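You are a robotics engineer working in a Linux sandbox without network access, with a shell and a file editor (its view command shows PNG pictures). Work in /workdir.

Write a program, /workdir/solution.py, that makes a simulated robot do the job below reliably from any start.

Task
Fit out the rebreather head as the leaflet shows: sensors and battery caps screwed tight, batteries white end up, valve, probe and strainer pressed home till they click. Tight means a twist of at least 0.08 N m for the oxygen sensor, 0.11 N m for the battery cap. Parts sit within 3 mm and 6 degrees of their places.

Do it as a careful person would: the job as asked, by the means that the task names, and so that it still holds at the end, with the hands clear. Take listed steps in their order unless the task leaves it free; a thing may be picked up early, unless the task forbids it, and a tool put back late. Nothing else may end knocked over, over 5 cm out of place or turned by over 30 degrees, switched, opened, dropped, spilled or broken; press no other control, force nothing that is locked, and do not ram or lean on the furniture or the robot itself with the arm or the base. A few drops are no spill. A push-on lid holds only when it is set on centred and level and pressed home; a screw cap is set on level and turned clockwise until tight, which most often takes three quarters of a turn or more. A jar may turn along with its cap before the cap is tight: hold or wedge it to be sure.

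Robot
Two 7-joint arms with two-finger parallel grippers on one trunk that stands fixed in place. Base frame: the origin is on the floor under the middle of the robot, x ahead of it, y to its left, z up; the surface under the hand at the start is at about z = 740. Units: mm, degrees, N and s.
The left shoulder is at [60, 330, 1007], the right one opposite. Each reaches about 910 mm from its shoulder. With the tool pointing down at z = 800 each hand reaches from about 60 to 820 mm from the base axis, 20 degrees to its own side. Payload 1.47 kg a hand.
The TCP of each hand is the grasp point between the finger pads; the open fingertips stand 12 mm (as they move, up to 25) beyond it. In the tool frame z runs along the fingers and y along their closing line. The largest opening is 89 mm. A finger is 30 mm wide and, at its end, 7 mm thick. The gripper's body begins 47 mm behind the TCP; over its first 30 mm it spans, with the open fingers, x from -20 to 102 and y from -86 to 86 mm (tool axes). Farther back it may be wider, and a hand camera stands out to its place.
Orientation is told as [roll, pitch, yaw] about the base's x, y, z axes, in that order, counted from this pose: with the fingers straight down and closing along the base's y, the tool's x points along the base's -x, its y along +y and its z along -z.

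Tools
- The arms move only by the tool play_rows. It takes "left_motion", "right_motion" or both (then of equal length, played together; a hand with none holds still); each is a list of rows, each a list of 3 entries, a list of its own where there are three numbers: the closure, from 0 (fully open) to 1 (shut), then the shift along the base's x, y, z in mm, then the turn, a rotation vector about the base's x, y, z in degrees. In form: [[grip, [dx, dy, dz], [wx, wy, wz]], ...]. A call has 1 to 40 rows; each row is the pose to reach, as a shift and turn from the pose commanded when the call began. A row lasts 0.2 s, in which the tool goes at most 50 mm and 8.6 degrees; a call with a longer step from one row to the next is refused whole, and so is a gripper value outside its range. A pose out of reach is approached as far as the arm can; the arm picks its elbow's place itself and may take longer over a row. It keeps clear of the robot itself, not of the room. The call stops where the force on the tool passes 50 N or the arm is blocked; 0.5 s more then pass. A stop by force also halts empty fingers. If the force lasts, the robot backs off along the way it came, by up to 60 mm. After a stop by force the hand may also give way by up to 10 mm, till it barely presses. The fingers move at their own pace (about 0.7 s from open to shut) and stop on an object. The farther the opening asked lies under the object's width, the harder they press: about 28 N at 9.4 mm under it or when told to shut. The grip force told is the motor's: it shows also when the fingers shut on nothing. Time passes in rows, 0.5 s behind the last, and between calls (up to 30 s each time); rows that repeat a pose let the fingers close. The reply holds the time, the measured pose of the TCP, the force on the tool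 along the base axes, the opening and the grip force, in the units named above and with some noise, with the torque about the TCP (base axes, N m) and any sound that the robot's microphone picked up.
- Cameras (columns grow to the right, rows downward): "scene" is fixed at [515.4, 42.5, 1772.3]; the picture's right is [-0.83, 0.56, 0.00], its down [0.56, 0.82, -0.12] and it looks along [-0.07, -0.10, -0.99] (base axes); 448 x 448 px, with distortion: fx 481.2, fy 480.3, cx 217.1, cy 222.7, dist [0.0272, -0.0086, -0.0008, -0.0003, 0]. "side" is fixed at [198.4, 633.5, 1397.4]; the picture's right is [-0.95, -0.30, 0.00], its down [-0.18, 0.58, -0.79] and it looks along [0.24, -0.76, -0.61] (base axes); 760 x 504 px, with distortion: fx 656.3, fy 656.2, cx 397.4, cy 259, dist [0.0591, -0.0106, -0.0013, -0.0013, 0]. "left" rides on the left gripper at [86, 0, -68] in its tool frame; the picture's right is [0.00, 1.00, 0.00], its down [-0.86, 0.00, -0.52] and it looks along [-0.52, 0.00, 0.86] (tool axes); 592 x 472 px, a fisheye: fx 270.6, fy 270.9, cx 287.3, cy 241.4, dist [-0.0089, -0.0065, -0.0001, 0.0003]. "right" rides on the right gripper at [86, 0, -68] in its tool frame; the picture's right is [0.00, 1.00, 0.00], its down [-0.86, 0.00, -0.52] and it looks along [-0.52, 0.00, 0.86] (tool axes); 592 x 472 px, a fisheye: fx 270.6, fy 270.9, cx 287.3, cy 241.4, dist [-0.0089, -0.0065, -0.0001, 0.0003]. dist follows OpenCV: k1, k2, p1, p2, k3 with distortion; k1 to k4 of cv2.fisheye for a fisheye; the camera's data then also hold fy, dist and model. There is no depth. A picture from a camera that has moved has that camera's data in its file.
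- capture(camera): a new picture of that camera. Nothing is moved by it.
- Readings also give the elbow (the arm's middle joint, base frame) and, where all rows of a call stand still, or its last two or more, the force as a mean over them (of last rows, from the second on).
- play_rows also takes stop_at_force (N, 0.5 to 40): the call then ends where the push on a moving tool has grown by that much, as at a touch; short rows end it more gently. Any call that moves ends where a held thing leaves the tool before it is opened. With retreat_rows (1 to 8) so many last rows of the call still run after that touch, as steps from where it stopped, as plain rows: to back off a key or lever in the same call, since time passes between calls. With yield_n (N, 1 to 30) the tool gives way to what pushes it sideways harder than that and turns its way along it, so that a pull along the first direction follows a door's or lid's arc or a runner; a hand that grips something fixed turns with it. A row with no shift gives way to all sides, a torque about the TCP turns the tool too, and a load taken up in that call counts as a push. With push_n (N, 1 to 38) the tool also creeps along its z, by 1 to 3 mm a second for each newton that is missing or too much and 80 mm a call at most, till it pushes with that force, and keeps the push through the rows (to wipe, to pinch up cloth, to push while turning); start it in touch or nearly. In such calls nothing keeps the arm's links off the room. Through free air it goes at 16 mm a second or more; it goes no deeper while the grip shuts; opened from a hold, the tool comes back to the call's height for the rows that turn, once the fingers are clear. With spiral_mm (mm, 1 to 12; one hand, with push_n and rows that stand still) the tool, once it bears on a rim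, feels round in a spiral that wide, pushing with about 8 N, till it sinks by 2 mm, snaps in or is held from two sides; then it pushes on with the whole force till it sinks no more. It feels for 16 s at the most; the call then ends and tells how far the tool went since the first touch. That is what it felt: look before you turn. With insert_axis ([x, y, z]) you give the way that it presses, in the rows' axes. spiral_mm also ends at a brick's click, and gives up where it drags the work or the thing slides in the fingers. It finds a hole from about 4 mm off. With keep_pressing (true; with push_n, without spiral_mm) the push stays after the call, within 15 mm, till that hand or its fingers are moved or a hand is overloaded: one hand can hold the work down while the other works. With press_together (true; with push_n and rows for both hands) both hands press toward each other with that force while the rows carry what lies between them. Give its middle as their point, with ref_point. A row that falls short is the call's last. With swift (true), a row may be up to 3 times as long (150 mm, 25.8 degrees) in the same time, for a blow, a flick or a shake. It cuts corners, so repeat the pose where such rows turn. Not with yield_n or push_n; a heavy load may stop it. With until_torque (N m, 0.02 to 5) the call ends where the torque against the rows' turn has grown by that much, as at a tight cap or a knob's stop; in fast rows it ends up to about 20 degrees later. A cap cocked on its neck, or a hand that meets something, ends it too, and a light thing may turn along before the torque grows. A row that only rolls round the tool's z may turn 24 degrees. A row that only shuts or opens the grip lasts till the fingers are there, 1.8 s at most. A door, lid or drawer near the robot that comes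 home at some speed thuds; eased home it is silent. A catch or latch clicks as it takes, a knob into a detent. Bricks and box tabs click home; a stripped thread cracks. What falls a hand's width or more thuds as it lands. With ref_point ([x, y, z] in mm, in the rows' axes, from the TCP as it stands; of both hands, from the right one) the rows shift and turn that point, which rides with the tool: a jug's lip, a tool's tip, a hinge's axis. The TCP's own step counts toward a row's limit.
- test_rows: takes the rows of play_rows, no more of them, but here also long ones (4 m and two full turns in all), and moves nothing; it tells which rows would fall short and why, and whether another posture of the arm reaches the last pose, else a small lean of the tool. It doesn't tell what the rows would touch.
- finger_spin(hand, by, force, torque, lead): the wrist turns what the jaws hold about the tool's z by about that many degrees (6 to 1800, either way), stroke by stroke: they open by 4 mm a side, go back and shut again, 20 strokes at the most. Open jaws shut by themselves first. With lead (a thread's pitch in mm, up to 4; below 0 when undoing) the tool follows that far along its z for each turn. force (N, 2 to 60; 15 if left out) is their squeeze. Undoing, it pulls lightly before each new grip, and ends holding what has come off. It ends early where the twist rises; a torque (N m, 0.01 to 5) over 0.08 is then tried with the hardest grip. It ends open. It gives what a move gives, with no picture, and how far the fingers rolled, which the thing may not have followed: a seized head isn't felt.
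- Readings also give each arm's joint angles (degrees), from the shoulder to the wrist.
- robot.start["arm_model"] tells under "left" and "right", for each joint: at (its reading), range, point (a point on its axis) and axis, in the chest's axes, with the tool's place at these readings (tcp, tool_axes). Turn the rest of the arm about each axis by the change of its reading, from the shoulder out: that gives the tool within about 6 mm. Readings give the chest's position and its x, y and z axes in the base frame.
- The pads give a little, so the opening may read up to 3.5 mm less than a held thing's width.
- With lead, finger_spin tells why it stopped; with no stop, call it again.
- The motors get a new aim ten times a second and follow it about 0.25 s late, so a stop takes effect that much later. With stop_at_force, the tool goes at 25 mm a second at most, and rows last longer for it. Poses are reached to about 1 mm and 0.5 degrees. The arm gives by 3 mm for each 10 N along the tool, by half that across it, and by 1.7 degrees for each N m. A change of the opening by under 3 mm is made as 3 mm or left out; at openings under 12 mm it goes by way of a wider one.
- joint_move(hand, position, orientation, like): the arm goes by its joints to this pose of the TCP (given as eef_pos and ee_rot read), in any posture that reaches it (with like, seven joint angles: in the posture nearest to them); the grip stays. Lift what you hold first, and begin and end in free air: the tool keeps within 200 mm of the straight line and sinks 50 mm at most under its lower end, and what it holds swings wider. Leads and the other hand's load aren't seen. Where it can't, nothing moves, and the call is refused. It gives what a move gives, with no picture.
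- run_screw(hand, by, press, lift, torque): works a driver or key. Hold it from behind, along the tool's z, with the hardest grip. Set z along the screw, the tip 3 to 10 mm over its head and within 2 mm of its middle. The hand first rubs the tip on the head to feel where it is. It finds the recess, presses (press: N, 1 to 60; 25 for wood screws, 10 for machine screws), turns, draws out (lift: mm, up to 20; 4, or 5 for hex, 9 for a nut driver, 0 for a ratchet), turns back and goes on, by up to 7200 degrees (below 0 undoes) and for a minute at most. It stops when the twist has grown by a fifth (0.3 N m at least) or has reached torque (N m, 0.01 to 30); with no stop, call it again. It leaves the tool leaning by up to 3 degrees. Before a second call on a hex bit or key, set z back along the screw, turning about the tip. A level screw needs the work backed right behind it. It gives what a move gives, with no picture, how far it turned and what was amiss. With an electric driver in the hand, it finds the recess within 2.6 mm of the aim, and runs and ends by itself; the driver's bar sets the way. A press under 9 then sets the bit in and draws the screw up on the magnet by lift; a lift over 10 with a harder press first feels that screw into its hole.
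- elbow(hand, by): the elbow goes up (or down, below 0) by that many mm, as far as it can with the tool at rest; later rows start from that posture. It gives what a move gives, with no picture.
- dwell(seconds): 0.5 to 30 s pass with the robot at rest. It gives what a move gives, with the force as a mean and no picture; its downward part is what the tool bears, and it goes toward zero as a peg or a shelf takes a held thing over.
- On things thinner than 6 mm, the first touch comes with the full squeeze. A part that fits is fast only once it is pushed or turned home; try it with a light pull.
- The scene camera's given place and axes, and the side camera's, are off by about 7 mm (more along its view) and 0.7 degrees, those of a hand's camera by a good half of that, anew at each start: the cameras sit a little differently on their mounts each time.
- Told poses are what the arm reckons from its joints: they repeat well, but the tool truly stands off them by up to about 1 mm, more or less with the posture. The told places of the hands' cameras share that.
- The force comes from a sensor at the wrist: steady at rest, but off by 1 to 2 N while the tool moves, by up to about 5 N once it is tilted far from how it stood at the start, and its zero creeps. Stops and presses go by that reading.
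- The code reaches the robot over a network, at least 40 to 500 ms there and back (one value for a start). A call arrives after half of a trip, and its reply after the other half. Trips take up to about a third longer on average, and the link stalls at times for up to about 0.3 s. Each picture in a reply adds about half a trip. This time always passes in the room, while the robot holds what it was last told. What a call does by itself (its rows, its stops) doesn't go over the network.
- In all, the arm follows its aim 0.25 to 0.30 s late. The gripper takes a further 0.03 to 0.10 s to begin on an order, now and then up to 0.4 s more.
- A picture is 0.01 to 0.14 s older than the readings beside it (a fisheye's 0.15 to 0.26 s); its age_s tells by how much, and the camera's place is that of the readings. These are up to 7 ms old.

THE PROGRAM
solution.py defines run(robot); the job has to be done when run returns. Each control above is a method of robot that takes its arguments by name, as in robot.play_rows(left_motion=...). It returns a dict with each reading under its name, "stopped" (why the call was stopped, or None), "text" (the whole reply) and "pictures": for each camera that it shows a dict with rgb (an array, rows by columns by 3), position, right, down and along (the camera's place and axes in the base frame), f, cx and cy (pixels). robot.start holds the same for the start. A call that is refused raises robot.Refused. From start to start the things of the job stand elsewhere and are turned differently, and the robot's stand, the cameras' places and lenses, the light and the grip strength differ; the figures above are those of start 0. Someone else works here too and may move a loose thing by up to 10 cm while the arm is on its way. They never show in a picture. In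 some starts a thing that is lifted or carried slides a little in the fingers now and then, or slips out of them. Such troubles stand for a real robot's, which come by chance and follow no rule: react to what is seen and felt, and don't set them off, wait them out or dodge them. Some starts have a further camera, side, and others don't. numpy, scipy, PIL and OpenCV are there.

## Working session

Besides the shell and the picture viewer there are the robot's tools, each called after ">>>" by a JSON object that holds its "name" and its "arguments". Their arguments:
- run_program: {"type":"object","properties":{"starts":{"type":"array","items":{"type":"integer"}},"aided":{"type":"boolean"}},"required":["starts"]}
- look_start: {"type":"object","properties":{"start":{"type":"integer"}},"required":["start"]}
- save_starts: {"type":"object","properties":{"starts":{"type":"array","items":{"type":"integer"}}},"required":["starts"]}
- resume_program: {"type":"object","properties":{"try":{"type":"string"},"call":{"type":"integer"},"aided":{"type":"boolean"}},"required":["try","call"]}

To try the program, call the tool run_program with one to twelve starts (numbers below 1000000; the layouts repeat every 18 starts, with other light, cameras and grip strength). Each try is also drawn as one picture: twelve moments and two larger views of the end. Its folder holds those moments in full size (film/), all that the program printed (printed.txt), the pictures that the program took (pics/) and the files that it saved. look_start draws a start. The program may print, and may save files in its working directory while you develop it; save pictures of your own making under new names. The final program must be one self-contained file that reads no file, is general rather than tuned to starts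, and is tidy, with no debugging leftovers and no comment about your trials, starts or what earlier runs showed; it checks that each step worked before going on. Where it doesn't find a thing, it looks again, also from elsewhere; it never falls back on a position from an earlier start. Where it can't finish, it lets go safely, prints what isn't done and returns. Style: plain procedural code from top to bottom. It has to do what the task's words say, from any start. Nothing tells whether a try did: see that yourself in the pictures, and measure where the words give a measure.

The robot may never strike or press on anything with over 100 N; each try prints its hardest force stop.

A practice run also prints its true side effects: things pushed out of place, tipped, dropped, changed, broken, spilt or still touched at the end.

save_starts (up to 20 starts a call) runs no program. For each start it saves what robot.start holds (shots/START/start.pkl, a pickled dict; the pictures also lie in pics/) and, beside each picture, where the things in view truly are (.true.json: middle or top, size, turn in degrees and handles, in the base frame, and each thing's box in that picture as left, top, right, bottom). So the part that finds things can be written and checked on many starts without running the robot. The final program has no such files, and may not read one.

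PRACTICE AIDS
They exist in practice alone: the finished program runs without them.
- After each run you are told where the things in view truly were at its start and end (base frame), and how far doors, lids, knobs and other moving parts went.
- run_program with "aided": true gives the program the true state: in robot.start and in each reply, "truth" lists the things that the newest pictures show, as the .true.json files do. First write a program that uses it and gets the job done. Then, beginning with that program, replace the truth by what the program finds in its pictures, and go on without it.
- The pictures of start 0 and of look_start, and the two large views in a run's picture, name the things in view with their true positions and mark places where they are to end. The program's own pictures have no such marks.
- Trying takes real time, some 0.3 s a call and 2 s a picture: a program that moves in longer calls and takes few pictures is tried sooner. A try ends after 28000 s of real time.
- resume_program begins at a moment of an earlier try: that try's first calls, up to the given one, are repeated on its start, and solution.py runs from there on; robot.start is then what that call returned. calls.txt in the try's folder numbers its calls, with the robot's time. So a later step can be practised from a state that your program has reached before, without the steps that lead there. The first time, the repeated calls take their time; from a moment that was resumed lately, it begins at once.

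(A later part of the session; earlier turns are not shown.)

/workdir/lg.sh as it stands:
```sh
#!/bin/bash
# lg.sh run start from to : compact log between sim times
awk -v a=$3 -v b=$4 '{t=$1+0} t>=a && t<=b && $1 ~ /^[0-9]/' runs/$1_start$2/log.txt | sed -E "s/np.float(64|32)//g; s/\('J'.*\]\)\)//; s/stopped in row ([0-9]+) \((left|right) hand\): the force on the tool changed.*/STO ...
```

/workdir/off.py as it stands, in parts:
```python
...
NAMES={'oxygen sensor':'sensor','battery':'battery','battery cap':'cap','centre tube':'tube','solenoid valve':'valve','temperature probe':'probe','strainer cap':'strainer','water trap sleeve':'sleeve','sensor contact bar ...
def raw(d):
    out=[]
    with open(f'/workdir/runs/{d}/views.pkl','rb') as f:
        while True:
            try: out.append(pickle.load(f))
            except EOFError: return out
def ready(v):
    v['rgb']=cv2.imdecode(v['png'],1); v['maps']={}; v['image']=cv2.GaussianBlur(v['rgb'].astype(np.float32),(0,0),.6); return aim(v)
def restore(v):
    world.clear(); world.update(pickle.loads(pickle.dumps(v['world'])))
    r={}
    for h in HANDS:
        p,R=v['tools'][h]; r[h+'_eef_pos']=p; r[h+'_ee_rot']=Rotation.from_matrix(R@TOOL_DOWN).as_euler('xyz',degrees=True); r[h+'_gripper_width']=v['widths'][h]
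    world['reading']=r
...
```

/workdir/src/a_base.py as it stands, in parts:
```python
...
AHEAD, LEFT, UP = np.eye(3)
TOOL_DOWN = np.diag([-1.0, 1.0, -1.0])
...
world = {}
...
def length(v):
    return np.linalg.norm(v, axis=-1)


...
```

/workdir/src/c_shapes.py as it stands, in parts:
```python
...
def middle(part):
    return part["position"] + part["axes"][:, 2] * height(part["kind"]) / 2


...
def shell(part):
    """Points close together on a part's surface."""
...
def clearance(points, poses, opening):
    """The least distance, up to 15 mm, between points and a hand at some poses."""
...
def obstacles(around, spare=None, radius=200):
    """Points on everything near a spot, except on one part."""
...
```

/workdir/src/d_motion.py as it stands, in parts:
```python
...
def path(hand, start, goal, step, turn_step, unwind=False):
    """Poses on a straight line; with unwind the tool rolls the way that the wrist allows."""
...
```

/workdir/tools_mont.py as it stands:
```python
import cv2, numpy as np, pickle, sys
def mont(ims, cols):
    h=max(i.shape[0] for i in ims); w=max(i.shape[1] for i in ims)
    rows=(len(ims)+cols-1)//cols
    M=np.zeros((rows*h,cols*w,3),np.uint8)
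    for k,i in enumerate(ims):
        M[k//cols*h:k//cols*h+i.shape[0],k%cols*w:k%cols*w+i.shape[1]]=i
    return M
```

>>> {"name": "run_program", "arguments": {"starts": [161,179,147,153,160,145,146,149,155,154,159,158], "aided": true}}

```text
start 161: the program ran to its end; ended at 1478 s after 502 calls; force stops 0; side effects: none; picture: runs/020_start161/film.png
truly, at the start (base frame, mm): sensor contact bar middle [640.0, 115.0, 769.0], turned -90.0 degrees; battery middle [637.0, -322.0, 783.0], turned 164.0 degrees; battery middle [771.0, -205.0, 783.0], turned 56.0 degrees; centre tube middle [757.0, 187.0, 791.0], turned -107.0 degrees; water trap sleeve middle [681.0, -214.0, 769.0], turned 153.0 degrees; oxygen sensor middle [499.0, 64.0, 759.0], turned 156.0 degrees; oxygen sensor middle [750.0, 93.0, 766.0], turned -20.0 degrees; oxygen sensor middle [517.0, 118.0, 765.0], turned 73.0 degrees; battery cap middle [727.0, -303.0, 765.0], turned -48.0 degrees; battery cap middle [485.0, -148.0, 757.0], turned 93.0 degrees; solenoid valve middle [522.0, -342.0, 763.0], turned 23.0 degrees; temperature probe middle [599.0, -298.0, 758.0], turned 15.0 degrees; strainer cap middle [547.0, -97.0, 759.0], turned -113.0 degrees
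truly, at the end (base frame, mm): sensor contact bar middle [638.0, -80.0, 839.0], turned -90.0 degrees; battery middle [708.0, -134.0, 823.0], turned -174.0 degrees; battery middle [708.0, -26.0, 823.0], turned 69.0 degrees; centre tube middle [691.0, -80.0, 831.0], turned -170.0 degrees; water trap sleeve middle [692.0, -81.0, 829.0], turned -69.0 degrees; oxygen sensor middle [638.0, -80.0, 819.0], turned 177.0 degrees; oxygen sensor middle [637.0, -136.0, 819.0], turned 10.0 degrees; oxygen sensor middle [638.0, -24.0, 819.0], turned 125.0 degrees; battery cap middle [708.0, -26.0, 847.0], turned -55.0 degrees; battery cap middle [707.0, -134.0, 847.0], turned 176.0 degrees; solenoid valve middle [746.0, -58.0, 820.0], turned -131.0 degrees; temperature probe middle [746.0, -104.0, 816.0], turned -121.0 degrees; strainer cap middle [691.0, -80.0, 867.0], turned -173.0 degrees
left sensor: the sensor is not where it was
middle sensor: the sensor is not where it was
right sensor: the sensor slipped out of the left hand
contact bar: the bar slipped out of the left hand
The head is fitted out.

start 179: the program ran to its end; ended at 1417 s after 459 calls; force stops 0; side effects: none; picture: runs/020_start179/film.png
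truly, at the start (base frame, mm): sensor contact bar middle [640.0, 115.0, 769.0], turned -90.0 degrees; battery middle [637.0, -322.0, 783.0], turned 164.0 degrees; battery middle [771.0, -205.0, 783.0], turned 56.0 degrees; centre tube middle [757.0, 187.0, 791.0], turned -107.0 degrees; water trap sleeve middle [681.0, -214.0, 769.0], turned 153.0 degrees; oxygen sensor middle [499.0, 64.0, 759.0], turned 156.0 degrees; oxygen sensor middle [750.0, 93.0, 766.0], turned -20.0 degrees; oxygen sensor middle [517.0, 118.0, 765.0], turned 73.0 degrees; battery cap middle [727.0, -303.0, 765.0], turned -48.0 degrees; battery cap middle [485.0, -148.0, 757.0], turned 93.0 degrees; solenoid valve middle [522.0, -342.0, 763.0], turned 23.0 degrees; temperature probe middle [599.0, -298.0, 758.0], turned 15.0 degrees; strainer cap middle [547.0, -97.0, 759.0], turned -113.0 degrees; rebreather head middle [680.0, -80.0, 797.0], turned -90.0 degrees; rebreather job board middle [655.0, -80.0, 754.0], turned -90.0 degrees
truly, at the end (base frame, mm): sensor contact bar middle [639.0, -80.0, 839.0], turned -90.0 degrees; battery middle [708.0, -134.0, 823.0], turned 172.0 degrees; battery middle [708.0, -26.0, 823.0], turned 80.0 degrees; centre tube middle [692.0, -79.0, 831.0], turned -91.0 degrees; water trap sleeve middle [692.0, -79.0, 829.0], turned -129.0 degrees; oxygen sensor middle [638.0, -136.0, 819.0], turned -170.0 degrees; oxygen sensor middle [638.0, -24.0, 819.0], turned 136.0 degrees; oxygen sensor middle [638.0, -80.0, 819.0], turned 112.0 degrees; battery cap middle [708.0, -26.0, 847.0], turned -68.0 degrees; battery cap middle [708.0, -134.0, 847.0], turned 176.0 degrees; solenoid valve middle [746.0, -58.0, 819.0], turned -131.0 degrees; temperature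 probe middle [746.0, -104.0, 816.0], turned -121.0 degrees; strainer cap middle [692.0, -79.0, 867.0], turned -159.0 degrees
right sensor: the sensor is not where it was
probe: the right hand missed the probe
sleeve: the right hand missed the sleeve
The head is fitted out.

start 147: the program ran to its end; ended at 1256 s after 432 calls; force stops 0; side effects: none; picture: runs/020_start147/film.png
truly, at the start (base frame, mm): sensor contact bar middle [540.0, 115.0, 769.0], turned -90.0 degrees; battery middle [611.0, -343.0, 783.0], turned 129.0 degrees; battery middle [378.0, -329.0, 749.0], turned -90.0 degrees; centre tube middle [651.0, 189.0, 791.0], turned 81.0 degrees; water trap sleeve middle [421.0, -150.0, 769.0], turned -152.0 degrees; oxygen sensor middle [600.0, 127.0, 766.0], turned 67.0 degrees; oxygen sensor middle [644.0, 57.0, 766.0], turned -59.0 degrees; oxygen sensor middle [415.0, 171.0, 765.0], turned 74.0 degrees; battery cap middle [395.0, 18.0, 757.0], turned 92.0 degrees; battery cap middle [557.0, -295.0, 765.0], turned -69.0 degrees; solenoid valve middle [442.0, -248.0, 764.0], turned -26.0 degrees; temperature probe middle [584.0, -197.0, 758.0], turned 75.0 degrees; strainer cap middle [675.0, -260.0, 759.0], turned 153.0 degrees; rebreather head middle [580.0, -80.0, 797.0], turned -90.0 degrees; rebreather job board middle [555.0, -80.0, 754.0], turned -90.0 degrees
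truly, at the end (base frame, mm): sensor contact bar middle [538.0, -80.0, 839.0], turned -90.0 degrees; battery middle [608.0, -26.0, 823.0], turned 161.0 degrees; battery middle [608.0, -134.0, 823.0], turned 85.0 degrees; centre tube middle [591.0, -80.0, 831.0], turned 63.0 degrees; water trap sleeve middle [592.0, -80.0, 829.0], turned 168.0 degrees; oxygen sensor middle [538.0, -136.0, 819.0], turned 145.0 degrees; oxygen sensor middle [538.0, -80.0, 819.0], turned 94.0 degrees; oxygen sensor middle [538.0, -24.0, 819.0], turned 132.0 degrees; battery cap middle [608.0, -134.0, 847.0], turned 35.0 degrees; battery cap middle [608.0, -26.0, 847.0], turned -46.0 degrees; solenoid valve middle [646.0, -58.0, 820.0], turned 154.0 degrees; temperature probe middle [646.0, -104.0, 817.0], turned 99.0 degrees; strainer cap middle [591.0, -80.0, 867.0], turned 172.0 degrees; blue hose middle [703.0, -505.0, 744.0]; red hose middle [702.0, -623.0, 744.0]
The head is fitted out.

start 153: the program ran to its end; ended at 1226 s after 453 calls; force stops 0; side effects: none; picture: runs/020_start153/film.png
truly, at the start (base frame, mm): sensor contact bar middle [590.0, 115.0, 769.0], turned -90.0 degrees; battery middle [704.0, -394.0, 749.0], turned 0.0 degrees; battery middle [606.0, -203.0, 783.0], turned -123.0 degrees; centre tube middle [707.0, 181.0, 791.0], turned 125.0 degrees; water trap sleeve middle [653.0, 103.0, 769.0], turned -176.0 degrees; oxygen sensor middle [492.0, 230.0, 755.0], turned 144.0 degrees; oxygen sensor middle [447.0, -19.0, 755.0], turned 168.0 degrees; oxygen sensor middle [450.0, 141.0, 760.0], turned 165.0 degrees; battery cap middle [441.0, -278.0, 756.0], turned -85.0 degrees; battery cap middle [546.0, -383.0, 756.0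], turned -180.0 degrees; solenoid valve middle [428.0, -178.0, 753.0], turned -58.0 degrees; temperature probe middle [734.0, -307.0, 758.0], turned -29.0 degrees; strainer cap middle [459.0, 25.0, 757.0], turned 69.0 degrees; rebreather head middle [630.0, -80.0, 797.0], turned -90.0 degrees; rebreather job board middle [605.0, -80.0, 754.0], turned -90.0 degrees
truly, at the end (base frame, mm): sensor contact bar middle [588.0, -80.0, 839.0], turned -90.0 degrees; battery middle [657.0, -134.0, 823.0], turned 61.0 degrees; battery middle [657.0, -26.0, 823.0], turned -102.0 degrees; centre tube middle [641.0, -80.0, 831.0], turned 97.0 degrees; water trap sleeve middle [642.0, -81.0, 829.0], turned -127.0 degrees; oxygen sensor middle [587.0, -24.0, 819.0], turned -114.0 degrees; oxygen sensor middle [587.0, -136.0, 819.0], turned 76.0 degrees; oxygen sensor middle [587.0, -80.0, 819.0], turned 101.0 degrees; battery cap middle [657.0, -134.0, 847.0], turned -26.0 degrees; battery cap middle [657.0, -26.0, 847.0], turned -165.0 degrees; solenoid valve middle [695.0, -58.0, 819.0], turned -165.0 degrees; temperature probe middle [695.0, -104.0, 816.0], turned -99.0 degrees; strainer cap middle [641.0, -80.0, 867.0], turned 6.0 degrees
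sleeve: the sleeve is not where it was
The head is fitted out.

start 160: the program ran to its end; ended at 1282 s after 451 calls; force stops 0; side effects: none; picture: runs/020_start160/film.png
truly, at the start (base frame, mm): sensor contact bar middle [540.0, 115.0, 769.0], turned -90.0 degrees; battery middle [428.0, -302.0, 783.0], turned -10.0 degrees; battery middle [463.0, -169.0, 783.0], turned -83.0 degrees; centre tube middle [665.0, 273.0, 758.0], turned 167.0 degrees; water trap sleeve middle [481.0, 217.0, 765.0], turned 64.0 degrees; oxygen sensor middle [679.0, 74.0, 766.0], turned -9.0 degrees; oxygen sensor middle [441.0, -35.0, 766.0], turned 10.0 degrees; oxygen sensor middle [401.0, 31.0, 759.0], turned 159.0 degrees; battery cap middle [686.0, -336.0, 765.0], turned -143.0 degrees; battery cap middle [452.0, -118.0, 765.0], turned -100.0 degrees; solenoid valve middle [494.0, -348.0, 764.0], turned 71.0 degrees; temperature probe middle [430.0, -236.0, 759.0], turned -28.0 degrees; strainer cap middle [566.0, -308.0, 759.0], turned 55.0 degrees; rebreather head middle [580.0, -80.0, 797.0], turned -90.0 degrees; rebreather job board middle [555.0, -80.0, 754.0], turned -90.0 degrees
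truly, at the end (base frame, mm): sensor contact bar middle [538.0, -80.0, 839.0], turned -90.0 degrees; battery middle [607.0, -134.0, 823.0], turned 2.0 degrees; battery middle [608.0, -27.0, 823.0], turned -65.0 degrees; centre tube middle [591.0, -80.0, 831.0], turned 75.0 degrees; water trap sleeve middle [591.0, -80.0, 829.0], turned -33.0 degrees; oxygen sensor middle [538.0, -80.0, 819.0], turned 54.0 degrees; oxygen sensor middle [538.0, -24.0, 819.0], turned -142.0 degrees; oxygen sensor middle [537.0, -136.0, 819.0], turned -123.0 degrees; battery cap middle [608.0, -26.0, 847.0], turned -113.0 degrees; battery cap middle [607.0, -134.0, 847.0], turned -106.0 degrees; solenoid valve middle [646.0, -59.0, 819.0], turned 98.0 degrees; temperature probe middle [646.0, -105.0, 817.0], turned 98.0 degrees; strainer cap middle [591.0, -80.0, 867.0], turned 87.0 degrees; blue hose middle [703.0, -505.0, 744.0]; red hose middle [702.0, -623.0, 744.0]
middle sensor: the sensor is not where it was
The head is fitted out.

start 145: the program ran to its end; ended at 1260 s after 453 calls; force stops 0; side effects: none; picture: runs/020_start145/film.png
truly, at the start (base frame, mm): sensor contact bar middle [540.0, 215.0, 769.0], turned -90.0 degrees; battery middle [660.0, -139.0, 783.0], turned -142.0 degrees; battery middle [465.0, -304.0, 749.0], turned -1.0 degrees; centre tube middle [673.0, 375.0, 758.0], turned -178.0 degrees; water trap sleeve middle [620.0, 175.0, 769.0], turned 90.0 degrees; oxygen sensor middle [418.0, 261.0, 765.0], turned -94.0 degrees; oxygen sensor middle [424.0, 173.0, 766.0], turned 2.0 degrees; oxygen sensor middle [417.0, 52.0, 765.0], turned -78.0 degrees; battery cap middle [421.0, -124.0, 765.0], turned -145.0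 degrees; battery cap middle [569.0, -209.0, 765.0], turned -73.0 degrees; solenoid valve middle [597.0, -114.0, 763.0], turned 18.0 degrees; temperature probe middle [675.0, -228.0, 758.0], turned -62.0 degrees; strainer cap middle [407.0, -268.0, 754.0], turned 126.0 degrees; rebreather head middle [580.0, 20.0, 797.0], turned -90.0 degrees; rebreather job board middle [555.0, 20.0, 754.0], turned -90.0 degrees
truly, at the end (base frame, mm): sensor contact bar middle [538.0, 20.0, 839.0], turned -90.0 degrees; battery middle [608.0, 74.0, 823.0], turned -117.0 degrees; battery middle [608.0, -34.0, 823.0], turned 71.0 degrees; centre tube middle [592.0, 20.0, 831.0], turned 16.0 degrees; water trap sleeve middle [592.0, 20.0, 829.0], turned 16.0 degrees; oxygen sensor middle [538.0, 77.0, 819.0], turned 120.0 degrees; oxygen sensor middle [538.0, 21.0, 819.0], turned -99.0 degrees; oxygen sensor middle [538.0, -35.0, 819.0], turned 123.0 degrees; battery cap middle [608.0, 74.0, 847.0], turned -148.0 degrees; battery cap middle [608.0, -34.0, 847.0], turned -58.0 degrees; solenoid valve middle [646.0, 42.0, 820.0], turned -105.0 degrees; temperature probe middle [646.0, -4.0, 816.0], turned -109.0 degrees; strainer cap middle [592.0, 20.0, 867.0], turned 165.0 degrees; red hose middle [702.0, -523.0, 744.0]; blue hose middle [702.0, -405.0, 744.0]
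valve: the valve is not where it was
The head is fitted out.

start 146: the program ran to its end; ended at 1225 s after 438 calls; force stops 0; side effects: none; picture: runs/020_start146/film.png
truly, at the start (base frame, mm): sensor contact bar middle [590.0, 65.0, 769.0], turned -90.0 degrees; battery middle [432.0, -263.0, 749.0], turned -85.0 degrees; battery middle [562.0, -289.0, 783.0], turned 21.0 degrees; centre tube middle [819.0, 112.0, 758.0], turned -92.0 degrees; water trap sleeve middle [674.0, 108.0, 769.0], turned 75.0 degrees; oxygen sensor middle [506.0, 146.0, 765.0], turned 119.0 degrees; oxygen sensor middle [485.0, 53.0, 766.0], turned -23.0 degrees; oxygen sensor middle [487.0, -55.0, 766.0], turned -73.0 degrees; battery cap middle [577.0, -344.0, 765.0], turned -77.0 degrees; battery cap middle [678.0, -289.0, 765.0], turned -147.0 degrees; solenoid valve middle [559.0, -393.0, 764.0], turned -82.0 degrees; temperature probe middle [513.0, -215.0, 758.0], turned 60.0 degrees; strainer cap middle [459.0, -350.0, 757.0], turned -32.0 degrees; rebreather head middle [630.0, -130.0, 797.0], turned -90.0 degrees; rebreather job board middle [605.0, -130.0, 754.0], turned -90.0 degrees
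truly, at the end (base frame, mm): sensor contact bar middle [588.0, -130.0, 839.0], turned -90.0 degrees; battery middle [657.0, -185.0, 823.0], turned 21.0 degrees; battery middle [658.0, -76.0, 823.0], turned 33.0 degrees; centre tube middle [642.0, -130.0, 831.0], turned -124.0 degrees; water trap sleeve middle [642.0, -130.0, 829.0], turned 129.0 degrees; oxygen sensor middle [587.0, -186.0, 819.0], turned 111.0 degrees; oxygen sensor middle [588.0, -130.0, 819.0], turned 110.0 degrees; oxygen sensor middle [588.0, -74.0, 819.0], turned 134.0 degrees; battery cap middle [658.0, -76.0, 847.0], turned -56.0 degrees; battery cap middle [657.0, -184.0, 847.0], turned 149.0 degrees; solenoid valve middle [696.0, -108.0, 819.0], turned -111.0 degrees; temperature probe middle [695.0, -155.0, 817.0], turned 121.0 degrees; strainer cap middle [642.0, -130.0, 867.0], turned 61.0 degrees
left cap: the cap slipped out of the right hand
The head is fitted out.

start 149: the program ran to its end; ended at 1252 s after 411 calls; force stops 0; side effects: none; picture: runs/020_start149/film.png
truly, at the start (base frame, mm): sensor contact bar middle [590.0, 115.0, 769.0], turned -90.0 degrees; battery middle [479.0, -109.0, 783.0], turned 142.0 degrees; battery middle [432.0, -201.0, 749.0], turned 87.0 degrees; centre tube middle [675.0, 160.0, 791.0], turned 90.0 degrees; water trap sleeve middle [701.0, 62.0, 769.0], turned 136.0 degrees; oxygen sensor middle [891.0, 175.0, 755.0], turned 178.0 degrees; oxygen sensor middle [475.0, 115.0, 766.0], turned 0.0 degrees; oxygen sensor middle [506.0, -60.0, 766.0], turned 169.0 degrees; battery cap middle [497.0, -1.0, 765.0], turned -96.0 degrees; battery cap middle [656.0, -204.0, 765.0], turned -86.0 degrees; solenoid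 valve middle [598.0, -232.0, 764.0], turned 81.0 degrees; temperature probe middle [717.0, -258.0, 758.0], turned -44.0 degrees; strainer cap middle [750.0, -363.0, 754.0], turned -127.0 degrees; rebreather head middle [630.0, -80.0, 797.0], turned -90.0 degrees; rebreather job board middle [605.0, -80.0, 754.0], turned -90.0 degrees
truly, at the end (base frame, mm): sensor contact bar middle [588.0, -80.0, 839.0], turned -90.0 degrees; battery middle [658.0, -26.0, 823.0], turned 148.0 degrees; battery middle [657.0, -134.0, 823.0], turned -126.0 degrees; centre tube middle [641.0, -80.0, 831.0], turned 81.0 degrees; water trap sleeve middle [642.0, -80.0, 829.0], turned -161.0 degrees; oxygen sensor middle [588.0, -136.0, 819.0], turned -35.0 degrees; oxygen sensor middle [588.0, -80.0, 819.0], turned -109.0 degrees; oxygen sensor middle [588.0, -24.0, 819.0], turned -114.0 degrees; battery cap middle [658.0, -26.0, 847.0], turned -105.0 degrees; battery cap middle [658.0, -134.0, 847.0], turned -15.0 degrees; solenoid valve middle [696.0, -58.0, 819.0], turned -122.0 degrees; temperature probe middle [696.0, -104.0, 817.0], turned -106.0 degrees; strainer cap middle [641.0, -80.0, 867.0], turned -117.0 degrees
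The head is fitted out.

start 155: the program ran to its end; ended at 1271 s after 388 calls; force stops 0; side effects: none; picture: runs/020_start155/film.png
truly, at the start (base frame, mm): sensor contact bar middle [540.0, 215.0, 769.0], turned -90.0 degrees; battery middle [418.0, -11.0, 783.0], turned -84.0 degrees; battery middle [430.0, -167.0, 783.0], turned 113.0 degrees; centre tube middle [638.0, 380.0, 758.0], turned 158.0 degrees; water trap sleeve middle [419.0, 42.0, 769.0], turned -174.0 degrees; oxygen sensor middle [505.0, 236.0, 766.0], turned -52.0 degrees; oxygen sensor middle [675.0, 177.0, 766.0], turned -22.0 degrees; oxygen sensor middle [501.0, 326.0, 755.0], turned 19.0 degrees; battery cap middle [430.0, 110.0, 765.0], turned 33.0 degrees; battery cap middle [658.0, -215.0, 765.0], turned 44.0 degrees; solenoid valve middle [549.0, -215.0, 764.0], turned 71.0 degrees; temperature probe middle [428.0, -67.0, 758.0], turned 80.0 degrees; strainer cap middle [633.0, -148.0, 759.0], turned 111.0 degrees; rebreather head middle [580.0, 20.0, 797.0], turned -90.0 degrees; rebreather job board middle [555.0, 20.0, 754.0], turned -90.0 degrees
truly, at the end (base frame, mm): sensor contact bar middle [538.0, 20.0, 839.0], turned -90.0 degrees; battery middle [608.0, -34.0, 823.0], turned -97.0 degrees; battery middle [609.0, 74.0, 823.0], turned 144.0 degrees; centre tube middle [592.0, 20.0, 831.0], turned 106.0 degrees; water trap sleeve middle [592.0, 20.0, 829.0], turned -128.0 degrees; oxygen sensor middle [538.0, -36.0, 819.0], turned -60.0 degrees; oxygen sensor middle [538.0, 76.0, 819.0], turned 133.0 degrees; oxygen sensor middle [538.0, 20.0, 819.0], turned -154.0 degrees; battery cap middle [608.0, -34.0, 847.0], turned 17.0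 degrees; battery cap middle [608.0, 74.0, 847.0], turned 73.0 degrees; solenoid valve middle [646.0, 42.0, 820.0], turned -95.0 degrees; temperature probe middle [646.0, -4.0, 817.0], turned 131.0 degrees; strainer cap middle [592.0, 20.0, 867.0], turned 121.0 degrees; red hose middle [702.0, -523.0, 744.0]; blue hose middle [702.0, -405.0, 744.0]
The head is fitted out.

start 154: the program ran to its end; ended at 1425 s after 448 calls; force stops 0; side effects: none; picture: runs/020_start154/film.png
truly, at the start (base frame, mm): sensor contact bar middle [540.0, 215.0, 769.0], turned -90.0 degrees; battery middle [498.0, -212.0, 783.0], turned -169.0 degrees; battery middle [634.0, -156.0, 783.0], turned 2.0 degrees; centre tube middle [433.0, 258.0, 791.0], turned -78.0 degrees; water trap sleeve middle [652.0, 189.0, 769.0], turned -132.0 degrees; oxygen sensor middle [422.0, 95.0, 765.0], turned -7.0 degrees; oxygen sensor middle [437.0, 39.0, 765.0], turned -42.0 degrees; oxygen sensor middle [437.0, 181.0, 765.0], turned -140.0 degrees; battery cap middle [451.0, -55.0, 765.0], turned 3.0 degrees; battery cap middle [724.0, -231.0, 757.0], turned -86.0 degrees; solenoid valve middle [628.0, -205.0, 763.0], turned 135.0 degrees; temperature probe middle [580.0, -97.0, 758.0], turned 92.0 degrees; strainer cap middle [534.0, -128.0, 759.0], turned 63.0 degrees; rebreather head middle [580.0, 20.0, 797.0], turned -90.0 degrees; rebreather job board middle [555.0, 20.0, 754.0], turned -90.0 degrees
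truly, at the end (base frame, mm): sensor contact bar middle [539.0, 20.0, 839.0], turned -90.0 degrees; battery middle [609.0, 74.0, 823.0], turned -121.0 degrees; battery middle [608.0, -34.0, 823.0], turned 15.0 degrees; centre tube middle [592.0, 20.0, 831.0], turned -99.0 degrees; water trap sleeve middle [592.0, 20.0, 829.0], turned 151.0 degrees; oxygen sensor middle [538.0, 20.0, 819.0], turned 59.0 degrees; oxygen sensor middle [538.0, 76.0, 819.0], turned 137.0 degrees; oxygen sensor middle [538.0, -36.0, 819.0], turned -124.0 degrees; battery cap middle [608.0, 74.0, 847.0], turned 33.0 degrees; battery cap middle [608.0, -34.0, 847.0], turned -12.0 degrees; solenoid valve middle [646.0, 42.0, 819.0], turned -122.0 degrees; temperature probe middle [646.0, -4.0, 817.0], turned -128.0 degrees; strainer cap middle [592.0, 20.0, 867.0], turned 79.0 degrees; red hose middle [702.0, -523.0, 744.0]; blue hose middle [702.0, -405.0, 744.0]
left sensor: the left hand missed the sensor
right battery: the battery slipped out of the right hand
The head is fitted out.

start 159: the program ran to its end; ended at 1311 s after 424 calls; force stops 0; side effects: none; picture: runs/020_start159/film.png
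truly, at the start (base frame, mm): sensor contact bar middle [490.0, 215.0, 769.0], turned -90.0 degrees; battery middle [379.0, -167.0, 783.0], turned -6.0 degrees; battery middle [411.0, -302.0, 749.0], turned -1.0 degrees; centre tube middle [390.0, 241.0, 791.0], turned -89.0 degrees; water trap sleeve middle [368.0, -6.0, 769.0], turned -111.0 degrees; oxygen sensor middle [635.0, 303.0, 765.0], turned 1.0 degrees; oxygen sensor middle [433.0, 173.0, 766.0], turned -67.0 degrees; oxygen sensor middle [343.0, 170.0, 755.0], turned -172.0 degrees; battery cap middle [540.0, -103.0, 765.0], turned -161.0 degrees; battery cap middle [613.0, -225.0, 765.0], turned -42.0 degrees; solenoid valve middle [450.0, -251.0, 763.0], turned 10.0 degrees; temperature probe middle [550.0, -197.0, 758.0], turned 70.0 degrees; strainer cap middle [484.0, -183.0, 759.0], turned 123.0 degrees; rebreather head middle [530.0, 20.0, 797.0], turned -90.0 degrees; rebreather job board middle [505.0, 20.0, 754.0], turned -90.0 degrees
truly, at the end (base frame, mm): sensor contact bar middle [489.0, 21.0, 839.0], turned -90.0 degrees; battery middle [558.0, 74.0, 823.0], turned 24.0 degrees; battery middle [558.0, -34.0, 823.0], turned -26.0 degrees; centre tube middle [542.0, 20.0, 831.0], turned -103.0 degrees; water trap sleeve middle [542.0, 20.0, 829.0], turned -65.0 degrees; oxygen sensor middle [488.0, 76.0, 819.0], turned 142.0 degrees; oxygen sensor middle [488.0, 20.0, 819.0], turned -125.0 degrees; oxygen sensor middle [488.0, -36.0, 819.0], turned -70.0 degrees; battery cap middle [558.0, -34.0, 847.0], turned -143.0 degrees; battery cap middle [558.0, 74.0, 847.0], turned -18.0 degrees; solenoid valve middle [596.0, 42.0, 820.0], turned 109.0 degrees; temperature probe middle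 [596.0, -4.0, 817.0], turned -110.0 degrees; strainer cap middle [542.0, 20.0, 867.0], turned 141.0 degrees; red hose middle [652.0, -523.0, 744.0]; blue hose middle [652.0, -405.0, 744.0]
left cap: the right hand missed the cap
The head is fitted out.

start 158: the program ran to its end; ended at 1258 s after 411 calls; force stops 0; side effects: none; picture: runs/020_start158/film.png
truly, at the start (base frame, mm): sensor contact bar middle [490.0, 65.0, 769.0], turned -90.0 degrees; battery middle [390.0, -110.0, 783.0], turned -130.0 degrees; battery middle [382.0, -257.0, 783.0], turned 168.0 degrees; centre tube middle [560.0, 93.0, 791.0], turned -179.0 degrees; water trap sleeve middle [588.0, 7.0, 769.0], turned -175.0 degrees; oxygen sensor middle [374.0, 64.0, 766.0], turned 1.0 degrees; oxygen sensor middle [375.0, -16.0, 766.0], turned 28.0 degrees; oxygen sensor middle [600.0, 187.0, 754.0], turned 87.0 degrees; battery cap middle [626.0, -389.0, 765.0], turned 153.0 degrees; battery cap middle [577.0, -436.0, 756.0], turned -168.0 degrees; solenoid valve middle [420.0, -373.0, 778.0], turned 90.0 degrees; temperature probe middle [393.0, -153.0, 759.0], turned -32.0 degrees; strainer cap middle [595.0, -303.0, 759.0], turned 180.0 degrees; rebreather head middle [530.0, -130.0, 797.0], turned -90.0 degrees; blue hose middle [652.0, -555.0, 744.0]; rebreather job board middle [505.0, -130.0, 754.0], turned -90.0 degrees
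truly, at the end (base frame, mm): sensor contact bar middle [489.0, -130.0, 839.0], turned -90.0 degrees; battery middle [558.0, -76.0, 823.0], turned -117.0 degrees; battery middle [558.0, -184.0, 823.0], turned 176.0 degrees; centre tube middle [542.0, -130.0, 831.0], turned 164.0 degrees; water trap sleeve middle [542.0, -130.0, 829.0], turned 134.0 degrees; oxygen sensor middle [488.0, -186.0, 819.0], turned 130.0 degrees; oxygen sensor middle [488.0, -130.0, 819.0], turned 159.0 degrees; oxygen sensor middle [488.0, -74.0, 819.0], turned 103.0 degrees; battery cap middle [558.0, -76.0, 847.0], turned -171.0 degrees; battery cap middle [558.0, -184.0, 847.0], turned -175.0 degrees; solenoid valve middle [596.0, -108.0, 820.0], turned 120.0 degrees; temperature probe middle [596.0, -154.0, 817.0], turned 97.0 degrees; strainer cap middle [542.0, -130.0, 867.0], turned -160.0 degrees; blue hose middle [652.0, -555.0, 744.0]; red hose middle [652.0, -673.0, 744.0]
left sensor: the left hand missed the sensor
The head is fitted out.
```

```bash
cd /workdir; cp solution.py sol_020.py; cp -r src src_020; for d in runs/020_*; do echo "$d snaps $(grep -c 'heard: snap' $d/log.txt) pops $(grep -c 'pop' $d/log.txt) thud $(grep -c thud $d/log.txt) tight $(grep -c 'torque asked for' $d/log.txt) press_home $(grep -c '> press_home' $d/log.txt) feel $(grep -c '< feel_for' $d/log.txt) rearr $(grep -c '> rearrange' $d/log.txt) reset $(grep -c '> reset_posture' $d/log.txt)"; grep -E '! (fill)' $d/log.txt | cut -c1-100; done
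```

```text
runs/020_start145 snaps 3 pops 0 thud 0 tight 5 press_home 0 feel 1 rearr 1 reset 2
 551.6  ! fill the valve is not where it was
runs/020_start146 snaps 3 pops 0 thud 0 tight 5 press_home 0 feel 1 rearr 1 reset 0
 789.3  ! fill the cap slipped out of the right hand
runs/020_start147 snaps 3 pops 0 thud 0 tight 5 press_home 0 feel 2 rearr 2 reset 3
runs/020_start149 snaps 3 pops 0 thud 0 tight 5 press_home 0 feel 0 rearr 1 reset 2
runs/020_start153 snaps 3 pops 0 thud 0 tight 5 press_home 0 feel 1 rearr 1 reset 2
1126.0  ! fill the sleeve is not where it was
runs/020_start154 snaps 3 pops 0 thud 0 tight 5 press_home 0 feel 1 rearr 2 reset 2
 126.3  ! fill the left hand missed the sensor
 943.3  ! fill the battery slipped out of the right hand
runs/020_start155 snaps 3 pops 0 thud 0 tight 5 press_home 0 feel 1 rearr 0 reset 1
runs/020_start158 snaps 3 pops 0 thud 0 tight 5 press_home 0 feel 1 rearr 0 reset 4
 124.4  ! fill the left hand missed the sensor
runs/020_start159 snaps 3 pops 0 thud 0 tight 5 press_home 0 feel 1 rearr 1 reset 2
 900.4  ! fill the right hand missed the cap
runs/020_start160 snaps 3 pops 0 thud 0 tight 5 press_home 0 feel 1 rearr 1 reset 4
 253.2  ! fill the sensor is not where it was
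runs/020_start161 snaps 3 pops 0 thud 0 tight 5 press_home 0 feel 0 rearr 3 reset 3
 114.3  ! fill the sensor is not where it was
 321.1  ! fill the sensor is not where it was
 513.9  ! fill the sensor slipped out of the left hand
 735.5  ! fill the bar slipped out of the left hand
runs/020_start179 snaps 3 pops 0 thud 0 tight 5 press_home 0 feel 0 rearr 2 reset 0
 409.5  ! fill the sensor is not where it was
 736.0  ! fill the right hand missed the probe
1303.5  ! fill the right hand missed the sleeve
```

```bash
cd /workdir && cat > u49.py <<'P'
exec(open('/workdir/off.py').read())
# true movements of loose parts between consecutive pictures
for d in sorted(glob.glob(sys.argv[1])):
    V=raw(os.path.basename(d)); last={}; print(d)
    known=[]
    for i,v in enumerate(V):
        held=[h['kind'] for h in v['world']['held'].values()]
        for t in v['truth']:
            k=NAMES.get(t['name'],t['name']); c=np.array(t['centre'])
            if k in held: continue
            if not any(k==kk and length(c-cc)<2.5 for kk,cc in known):
                if i>16 and c[2]<812 : 
                    same=[cc for kk,cc in known if kk==k]
                    near=min(same,key=lambda cc:length(cc-c)) if same else c
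                    print('   #%d t%.0f %s %s tilt %d  from %s (%.0f) %s'%(i,v['time'],k,c,t.get('tilt',0),near,length(near-c),v['stack'][-1]))
                known.append((k,c))
P
python3 u49.py 'runs/020_*'
```

```text
runs/020_start145
   #47 t552 valve [528. -68. 764.] tilt 90  from [ 597. -114.  763.] (83) inspect
   #56 t622 valve [448. -33. 764.] tilt 90  from [528. -68. 764.] (87) inspect
   #63 t691 blue hose plug [ 807. -437.  747.] tilt 90  from [ 807. -373.  747.] (64) inspect
runs/020_start146
   #55 t617 probe [494. -80. 758.] tilt 90  from [ 513. -215.  758.] (136) inspect
   #76 t798 cap [ 663. -288.  768.] tilt 90  from [ 678. -289.  765.] (15) survey
runs/020_start147
   #48 t596 valve [445. -50. 763.] tilt 90  from [ 442. -248.  764.] (198) inspect
   #57 t704 probe [445. -51. 759.] tilt 90  from [ 584. -197.  758.] (202) inspect
runs/020_start149
   #35 t451 sensor [494. -68. 765.] tilt 90  from [506. -60. 766.] (14) inspect
   #96 t1210 blue hose plug [ 858. -537.  747.] tilt 90  from [ 858. -473.  747.] (64) inspect
runs/020_start153
   #42 t499 sleeve [671.  38. 769.] tilt 0  from [653. 103. 769.] (67) inspect
   #65 t694 blue hose plug [ 858. -537.  747.] tilt 90  from [ 858. -473.  747.] (64) inspect
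   #88 t947 cap [496. -52. 767.] tilt 90  from [657. -26. 847.] (182) inspect
runs/020_start154
   #18 t114 sensor [432. 135. 766.] tilt 90  from [422.  95. 765.] (41) inspect
   #18 t114 valve [ 631. -201.  764.] tilt 90  from [ 628. -205.  763.] (5) inspect
   #54 t674 valve [442.  67. 764.] tilt 90  from [ 631. -201.  764.] (328) inspect
   #63 t798 probe [443.  69. 759.] tilt 90  from [580. -97. 758.] (215) inspect
   #94 t1144 blue hose plug [ 808. -437.  747.] tilt 90  from [ 808. -373.  747.] (64) inspect
runs/020_start155
runs/020_start158
   #18 t114 sensor [528. 196. 755.] tilt 90  from [600. 187. 754.] (73) inspect
   #76 t864 blue hose plug [ 757. -587.  747.] tilt 90  from [ 757. -523.  747.] (64) inspect
runs/020_start159
   #55 t695 probe [393.  70. 759.] tilt 90  from [ 550. -197.  758.] (310) inspect
   #76 t910 cap [ 581. -170.  765.] tilt 0  from [ 613. -225.  765.] (64) survey
runs/020_start160
   #26 t253 sensor [641. 151. 766.] tilt 90  from [679.  74. 766.] (86) inspect
   #56 t633 valve [445. -30. 764.] tilt 90  from [ 494. -348.  764.] (322) inspect
   #80 t893 blue hose plug [ 808. -537.  747.] tilt 90  from [ 808. -473.  747.] (64) inspect
runs/020_start161
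   #18 t114 sensor [673. 108. 766.] tilt 90  from [750.  93. 766.] (78) inspect
   #32 t306 sensor [496.  73. 759.] tilt 111  from [499.  64. 759.] (9) fill
   #51 t524 sensor [674. 102. 766.] tilt 90  from [673. 108. 766.] (6) survey
   #59 t590 sensor [542. -11. 765.] tilt 90  from [499.  64. 759.] (87) inspect
   #89 t923 probe [545. -30. 758.] tilt 90  from [ 599. -298.  758.] (273) inspect
runs/020_start179
   #24 t235 sensor [496.  73. 759.] tilt 111  from [499.  64. 759.] (9) fill
   #32 t394 sensor [458. 157. 754.] tilt 91  from [517. 118. 765.] (72) fill
   #71 t800 probe [545.  -9. 758.] tilt 90  from [ 599. -298.  758.] (294) inspect
   #110 t1313 sleeve [ 645. -260.  769.] tilt 0  from [ 681. -214.  769.] (58) survey
```

```bash
cd /workdir && echo 154; ./lg.sh 020 154 100 128; echo 158; ./lg.sh 020 158 108 126; echo 159; ./lg.sh 020 159 880 902; echo 179; ./lg.sh 020 179 715 738;  ./lg.sh 020 179 1285 1305; echo 161; ./lg.sh 020 161 308 322; echo 153;  ./lg.sh 020 153 1115 1127
```

```text
154
 105.9 . r 10 {swift: True} [369.9, -499.9, 997.3] [0.2, 0.1, 151.4] F [0.1, 0.2, -0.1] w 88.9 
 109.2 . l 11 {swift: True} [421.6, 93.7, 872.8] [0.0, 0.0, -146.8] F [0.2, -0.2, 0.0] w 44.7 
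 109.2 look l #17
 113.9 . l 16 {swift: True} [433.6, 75.7, 824.5] [0.0, -10.2, 123.1] F [0.1, 0.2, 0.0] w 44.7 
 113.9 look l #18
 113.9 < inspect sensor c[421.4 93.3 765.6] a[-0.54, 0.84, 0.0] e0.52 c0.62 err [-10.6 -41.7 -0.4] tilt 90.0/90
 118.8 . l 12 {swift: True} [433.4, 75.7, 824.7] [0.0, -10.2, 123.1] F [0.1, 0.2, -0.1] w 44.7 
 118.8 grasp hold p[14.8 0. 12.1] pitch -100.0 roll 0.0 e-1.00 lean 10
 118.8 > close_on [left]
 121.9 . l 11 {stop_at_force: 5} [428.8, 81.4, 780.5] [0.0, -10.2, 123.1] F [-0.2, 0.2, 0.1] w 44.7 
 123.5 . l 1 [428.6, 82.2, 780.0] [0.0, -10.2, 122.6] F [0.2, -0.1, -0.2] w 0.0 
 125.0 . l 1 [428.5, 82.1, 780.0] [0.0, -10.2, 122.8] F [0.4, -0.1, -0.3] w 44.7 
 126.3 . l 2 [433.3, 75.8, 824.4] [0.0, -10.1, 123.3] F [0.2, 0.0, -0.5] w 44.7 
 126.3 ! close_on the left hand missed the sensor
 126.3 ! pick the left hand missed the sensor
 126.3 ! fill the left hand missed the sensor
 126.3 > survey [left sensor]
158
 109.3 . l 11 {swift: True} [600.1, 187.5, 872.8] [0.1, 0.0, 87.5] F [0.0, 0.0, 0.1] w 44.8 
 109.3 look l #17
 113.7 . l 16 {swift: True} [615.3, 187.2, 814.6] [0.1, -1.1, 177.5] F [0.0, 0.0, 0.2] w 44.8 
 113.7 look l #18
 113.7 < inspect sensor c[600.8 187.6 754.6] a[-1.0, 0.06, 0.0] e0.56 c0.71 err [72.8 -8.4 -0.4] tilt 90.0/90
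 117.9 . l 12 {swift: True} [614.8, 186.5, 814.2] [-0.1, -0.1, 176.5] F [0.1, 0.1, 0.1] w 44.8 
 117.9 grasp hold p[12. 0. 14.7] pitch -90.0 roll 0.0 e-1.00 lean 0
 117.9 > close_on [left]
 120.6 . l 10 {stop_at_force: 5} [614.6, 187.0, 769.0] [-0.1, -0.1, 176.5] F [0.3, 0.0, 0.3] w 44.5 
 122.0 . l 1 [614.5, 187.0, 769.2] [-0.1, -0.1, 176.5] F [0.2, 0.0, 0.1] w 0.0 
 123.3 . l 1 [614.6, 187.0, 769.2] [-0.1, -0.1, 176.5] F [0.2, 0.0, 0.0] w 44.8 
 124.4 . l 2 [614.5, 185.9, 814.3] [-0.1, -0.1, 176.4] F [0.0, 0.1, -0.1] w 44.8 
 124.4 ! close_on the left hand missed the sensor
 124.4 ! pick the left hand missed the sensor
 124.4 ! fill the left hand missed the sensor
 124.4 > survey [left sensor]
159
 884.5 . r 10 {swift: True} [612.9, -224.8, 899.3] [0.0, 0.4, -82.8] F [0.1, -0.4, 0.6] w 49.1 
 884.5 look r #74
 888.8 . r 14 {swift: True} [613.1, -224.7, 836.5] [-0.1, -0.1, -172.7] F [0.3, -0.4, 0.6] w 49.1 
 888.8 look r #75
 888.8 < inspect cap c[ 612.8 -225. 765. ] a[0.0, 0.0, 1.0] e0.79 c0.86 err [-0.2 0. 0. ] tilt 0.0/0
 893.2 . r 12 {swift: True} [612.2, -225.2, 837.0] [0.0, 0.0, -164.7] F [0.3, -0.4, 0.8] w 49.1 
 893.2 grasp hold p[ 0. 0. 40.5] pitch 0.0 roll 0.0 e-1.00 lean 0
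 893.2 > close_on [right]
 896.2 . r 11 {stop_at_force: 5} [612.4, -225.0, 791.3] [0.0, 0.0, -164.7] F [0.3, -0.2, 0.7] w 49.1 
 897.7 . r 1 [612.5, -225.0, 791.6] [0.0, 0.0, -164.7] F [0.4, -0.4, 0.7] w 0.0 
 899.2 . r 1 [612.5, -225.0, 791.6] [0.0, 0.0, -164.7] F [0.4, -0.4, 0.6] w 49.1 
 900.4 . r 2 [611.7, -225.0, 836.6] [0.0, 0.0, -164.7] F [0.3, -0.6, 0.5] w 49.1 
 900.4 ! close_on the right hand missed the cap
 900.4 ! pick the right hand missed the cap
 900.4 ! fill the right hand missed the cap
 900.4 > survey [left cap]
179
 720.0 . l 20 {swift: True} [369.8, 499.9, 997.0] [0.3, 0.0, -151.5] F [-0.2, -0.6, -0.2] w 31.6 
 723.3 . r 11 {swift: True} [599.2, -297.2, 888.5] [0.0, 0.1, -165.1] F [0.2, -0.5, 0.4] w 31.2 
 723.3 look r #61
 727.4 . r 14 {swift: True} [600.8, -303.5, 823.6] [0.1, 0.0, -75.2] F [-0.3, -0.3, 0.3] w 31.2 
 727.4 look r #62
 727.4 < inspect probe c[ 599. -297.8 758.3] a[0.26, -0.97, -0.0] e0.64 c0.81 err [-0. 0.2 0.3] tilt 90.0/90
 731.9 . r 12 {swift: True} [600.3, -303.5, 823.2] [0.1, 0.0, -75.2] F [0.0, -0.6, 0.5] w 31.2 
 731.9 grasp hold p[30.5 0. 20. ] pitch -90.0 roll 0.0 e-1.00 lean 0
 731.9 > close_on [right]
 734.8 . r 10 {stop_at_force: 5} [601.0, -304.3, 781.0] [0.1, 0.0, -75.2] F [-0.6, -0.7, 1.1] w 31.6 STOP10
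 736.0 . r 2 [600.4, -303.4, 823.1] [0.2, 0.0, -75.2] F [0.2, -0.8, 0.7] w 31.2 
 736.0 ! close_on the right hand missed the probe
 736.0 ! pick the right hand missed the probe
 736.0 ! rearrange the right hand missed the probe
 736.0 ! fill the right hand missed the probe
 736.0 > survey [probe]
1287.5 . l 19 {swift: True} [369.4, 500.5, 997.6] [-0.1, 0.1, -151.3] F [0.2, -0.3, -0.1] w 36.4 
1291.0 . r 13 {swift: True} [681.0, -212.9, 912.6] [0.0, 0.1, -142.2] F [0.0, -1.0, 0.2] w 66.4 
1291.0 look r #108
1295.1 . r 14 {swift: True} [680.3, -213.4, 843.7] [0.1, -0.3, 127.9] F [0.5, -1.1, -0.1] w 66.0 
1295.1 look r #109
1295.1 < inspect sleeve c[ 681.1 -213.4 769. ] a[0.0, -0.0, 1.0] e0.84 c0.94 err [0.1 0.6 0. ] tilt 0.0/0
1299.5 . r 12 {swift: True} [680.9, -213.1, 843.6] [0.0, -0.2, 135.8] F [0.0, -0.9, 0.3] w 66.0 
1299.5 grasp hold p[ 0. 0. 47.6] pitch 0.0 roll 0.0 e-1.00 lean 0
1299.5 > close_on [right]
1302.3 . r 10 {stop_at_force: 5} [682.0, -212.7, 806.6] [0.1, -0.2, 135.8] F [0.1, -1.0, 0.4] w 66.4 STOP10
1303.5 . r 2 [680.7, -212.9, 843.5] [0.0, -0.1, 135.8] F [-0.1, -0.7, -0.2] w 66.0 
1303.5 ! close_on the right hand missed the sleeve
1303.5 ! pick the right hand missed the sleeve
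1303.5 ! fill the right hand missed the sleeve
1303.5 > survey [sleeve]
161
 313.7 . r 18 {swift: True} [370.0, -500.7, 996.9] [0.1, 0.0, 151.1] F [-0.5, 0.0, 0.2] w 40.3 
 317.3 . l 14 {swift: True} [499.7, 64.7, 887.0] [0.2, 0.1, 116.3] F [-0.6, 0.0, 0.2] w 44.8 
 317.3 look l #33
 321.1 . l 14 {swift: True} [509.4, 57.4, 828.0] [-9.1, 4.0, -153.9] F [-0.6, -0.2, 0.2] w 44.8 
 321.1 look l #34
 321.1 ! inspect the sensor is not where it was
 321.1 ! pick the sensor is not where it was
 321.1 ! fill the sensor is not where it was
 321.1 > survey [middle sensor]
153
1118.2 . l 19 {swift: True} [370.3, 499.6, 996.5] [0.3, 0.1, -151.4] F [0.3, -0.1, 0.3] w 37.2 
1122.5 . r 18 {swift: True} [652.5, 103.8, 916.1] [-8.1, 0.2, 128.8] F [-0.2, -0.4, 0.4] w 66.4 
1122.5 look r #102
1126.0 . r 14 {swift: True} [643.1, 95.6, 843.2] [-0.6, 10.3, -141.2] F [-0.2, -0.5, 0.4] w 66.4 
1126.0 look r #103
1126.0 ! inspect the sleeve is not where it was
1126.0 ! pick the sleeve is not where it was
1126.0 ! fill the sleeve is not where it was
1126.0 > survey [sleeve]
```

```bash
cd /workdir && cat > u50.py <<'P'
exec(open('/workdir/off.py').read())
V=raw('020_start179'); restore(V[63]); 
for p in world['loose']: print(p['kind'],middle(p),np.round(p['axes'][:,2],2))
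print([(t['name'],t['centre']) for t in V[62]['truth']]); print([(t['name'],t['centre']) for t in V[64]['truth']])
R=Rotation.from_euler('xyz',[.1,0,-75.2],degrees=True).as_matrix()@TOOL_DOWN; P=np.array([601.0, -304.3, 781.0])
for p in world['loose']: print(p['kind'],clearance(shell(p),[(P,R)],31.6))
part=[p for p in world['loose'] if p['kind']=='probe'][0]
pts=obstacles(middle(part),part); print(clearance(pts,[(P,R)],31.6),clearance(pts,[(P-3*UP,R)],31.6))
cv2.imwrite('v/a.png',np.hstack([ready(V[i])['rgb'][:,:,::-1] for i in (61,62)]))
P
python3 u50.py; ./lg.sh 020 179 736 800 | grep -v swift
```

```text
sleeve [ 681.1 -213.4  769.1] [-0. -0.  1.]
cap [ 727.4 -302.6  765.4] [0. 0. 1.]
cap [ 485.5 -148.2  757.5] [ 1.   0.  -0.1]
probe [ 599.  -297.8  758.3] [ 0.3 -1.  -0. ]
strainer [546.8 -96.8 760.1] [-0.  0.  1.]
battery [ 771.1 -204.2  783.5] [-0. -0.  1.]
battery [ 637.3 -321.7  783.6] [0. 0. 1.]
tube [757.1 187.7 791.1] [-0. -0.  1.]
[('sensor contact bar', [639.0, -80.0, 839.0]), ('battery', [637.0, -322.0, 783.0]), ('battery', [771.0, -205.0, 783.0]), ('centre tube', [757.0, 187.0, 791.0]), ('water trap sleeve', [681.0, -214.0, 769.0]), ('oxygen sensor', [638.0, -136.0, 819.0]), ('oxygen sensor', [638.0, -24.0, 819.0]), ('oxygen sensor', [638.0, -80.0, 819.0]), ('battery cap', [727.0, -303.0, 765.0]), ('battery cap', [485.0, -148.0, 757.0]), ('solenoid valve', [746.0, -58.0, 819.0]), ('temperature probe', [599.0, -298.0, 758.0]), ('strainer cap', [547.0, -97.0, 759.0]), ('rebreather head', [680.0, -80.0, 797.0]), ('rebreather job board', [655.0, -80.0, 754.0]), ('blue hose', [803.0, -505.0, 744.0])]
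[('sensor contact bar', [639.0, -80.0, 839.0]), ('battery', [637.0, -322.0, 783.0]), ('battery', [771.0, -205.0, 783.0]), ('centre tube', [757.0, 187.0, 791.0]), ('water trap sleeve', [681.0, -214.0, 769.0]), ('oxygen sensor', [638.0, -136.0, 819.0]), ('oxygen sensor', [638.0, -24.0, 819.0]), ('oxygen sensor', [638.0, -80.0, 819.0]), ('battery cap', [727.0, -303.0, 765.0]), ('battery cap', [485.0, -148.0, 757.0]), ('solenoid valve', [746.0, -58.0, 819.0]), ('temperature probe', [599.0, -298.0, 758.0]), ('strainer cap', [547.0, -97.0, 759.0]), ('rebreather head', [680.0, -80.0, 797.0]), ('rebreather job board', [655.0, -80.0, 754.0]), ('rebreather head leaflet', [924.0, 50.0, 873.0])]
sleeve 15.0
cap 15.0
cap 15.0
probe 8.162997100608342
strainer 15.0
battery 15.0
battery 1.7287924745719578
tube 15.0
1.6523484637544854 1.380380753330254
 736.0 . r 2 [600.4, -303.4, 823.1] [0.2, 0.0, -75.2] F [0.2, -0.8, 0.7] w 31.2 
 736.0 ! close_on the right hand missed the probe
 736.0 ! pick the right hand missed the probe
 736.0 ! rearrange the right hand missed the probe
 736.0 ! fill the right hand missed the probe
 736.0 > survey [probe]
 745.8 look l #63
 745.8 look r #64
 749.3 look l #65
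 749.3 look r #66
 752.9 look l #67
 752.9 look r #68
 752.9 < fit_head ((0.88), head [680. -80.1 739.5 -0.1] true )
 752.9 < seen_in_place (probe, np.False_)
 752.9 < find_loose_parts 
 752.9 > fill [probe]
 752.9 < plan (inf, (left, array([ 598.8, -297.9, 758.6]), None))
 752.9 > rearrange [probe]
 752.9 > pick [right]
 771.0 look r #69
 775.7 look r #70
 775.7 < inspect probe c[ 599.1 -297.7 759.2] a[0.24, -0.97, -0.03] e0.66 c0.91 err [0.1 0.3 1.2] tilt 91.9/90
 780.2 grasp hold p[-20.5 0. 17. ] pitch 105.0 roll 0.0 e-1.00 lean 13
 780.2 > close_on [right]
 783.1 . r 10 {stop_at_force: 5} [596.7, -289.4, 781.3] [0.1, 13.2, 103.9] F [-0.5, -0.7, 0.7] w 26.4 
 784.3 . r 1 [596.7, -289.3, 781.7] [0.1, 13.2, 103.9] F [-0.6, -0.6, 1.1] w 14.8 
 785.8 . r 3 [595.9, -284.0, 805.7] [0.1, 13.2, 103.9] F [-0.5, -0.8, 0.3] w 14.8 foot 44.5 
 785.8 > put_down [right]
 793.1 . r 9 {stop_at_force: 3} [538.1, -2.6, 781.3] [0.0, 15.2, 135.1] F [-0.4, -0.4, 1.3] w 14.8 foot 19.6 STOP8
 794.4 . r 1 [538.0, -2.7, 781.2] [0.0, 15.2, 135.1] F [-0.5, -0.6, 0.5] w 21.6 
 795.6 . r 2 [529.8, 5.0, 825.0] [0.0, 15.2, 135.1] F [-0.3, -0.6, 0.1] w 21.6 
 795.6 < plan ((11.7), (right, array([544.8, -9.3, 759.2]), hold p[-18. 0. 56.2] pitch 30.0 roll 0.0 e-1.00))
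 795.6 > pick [right]
```

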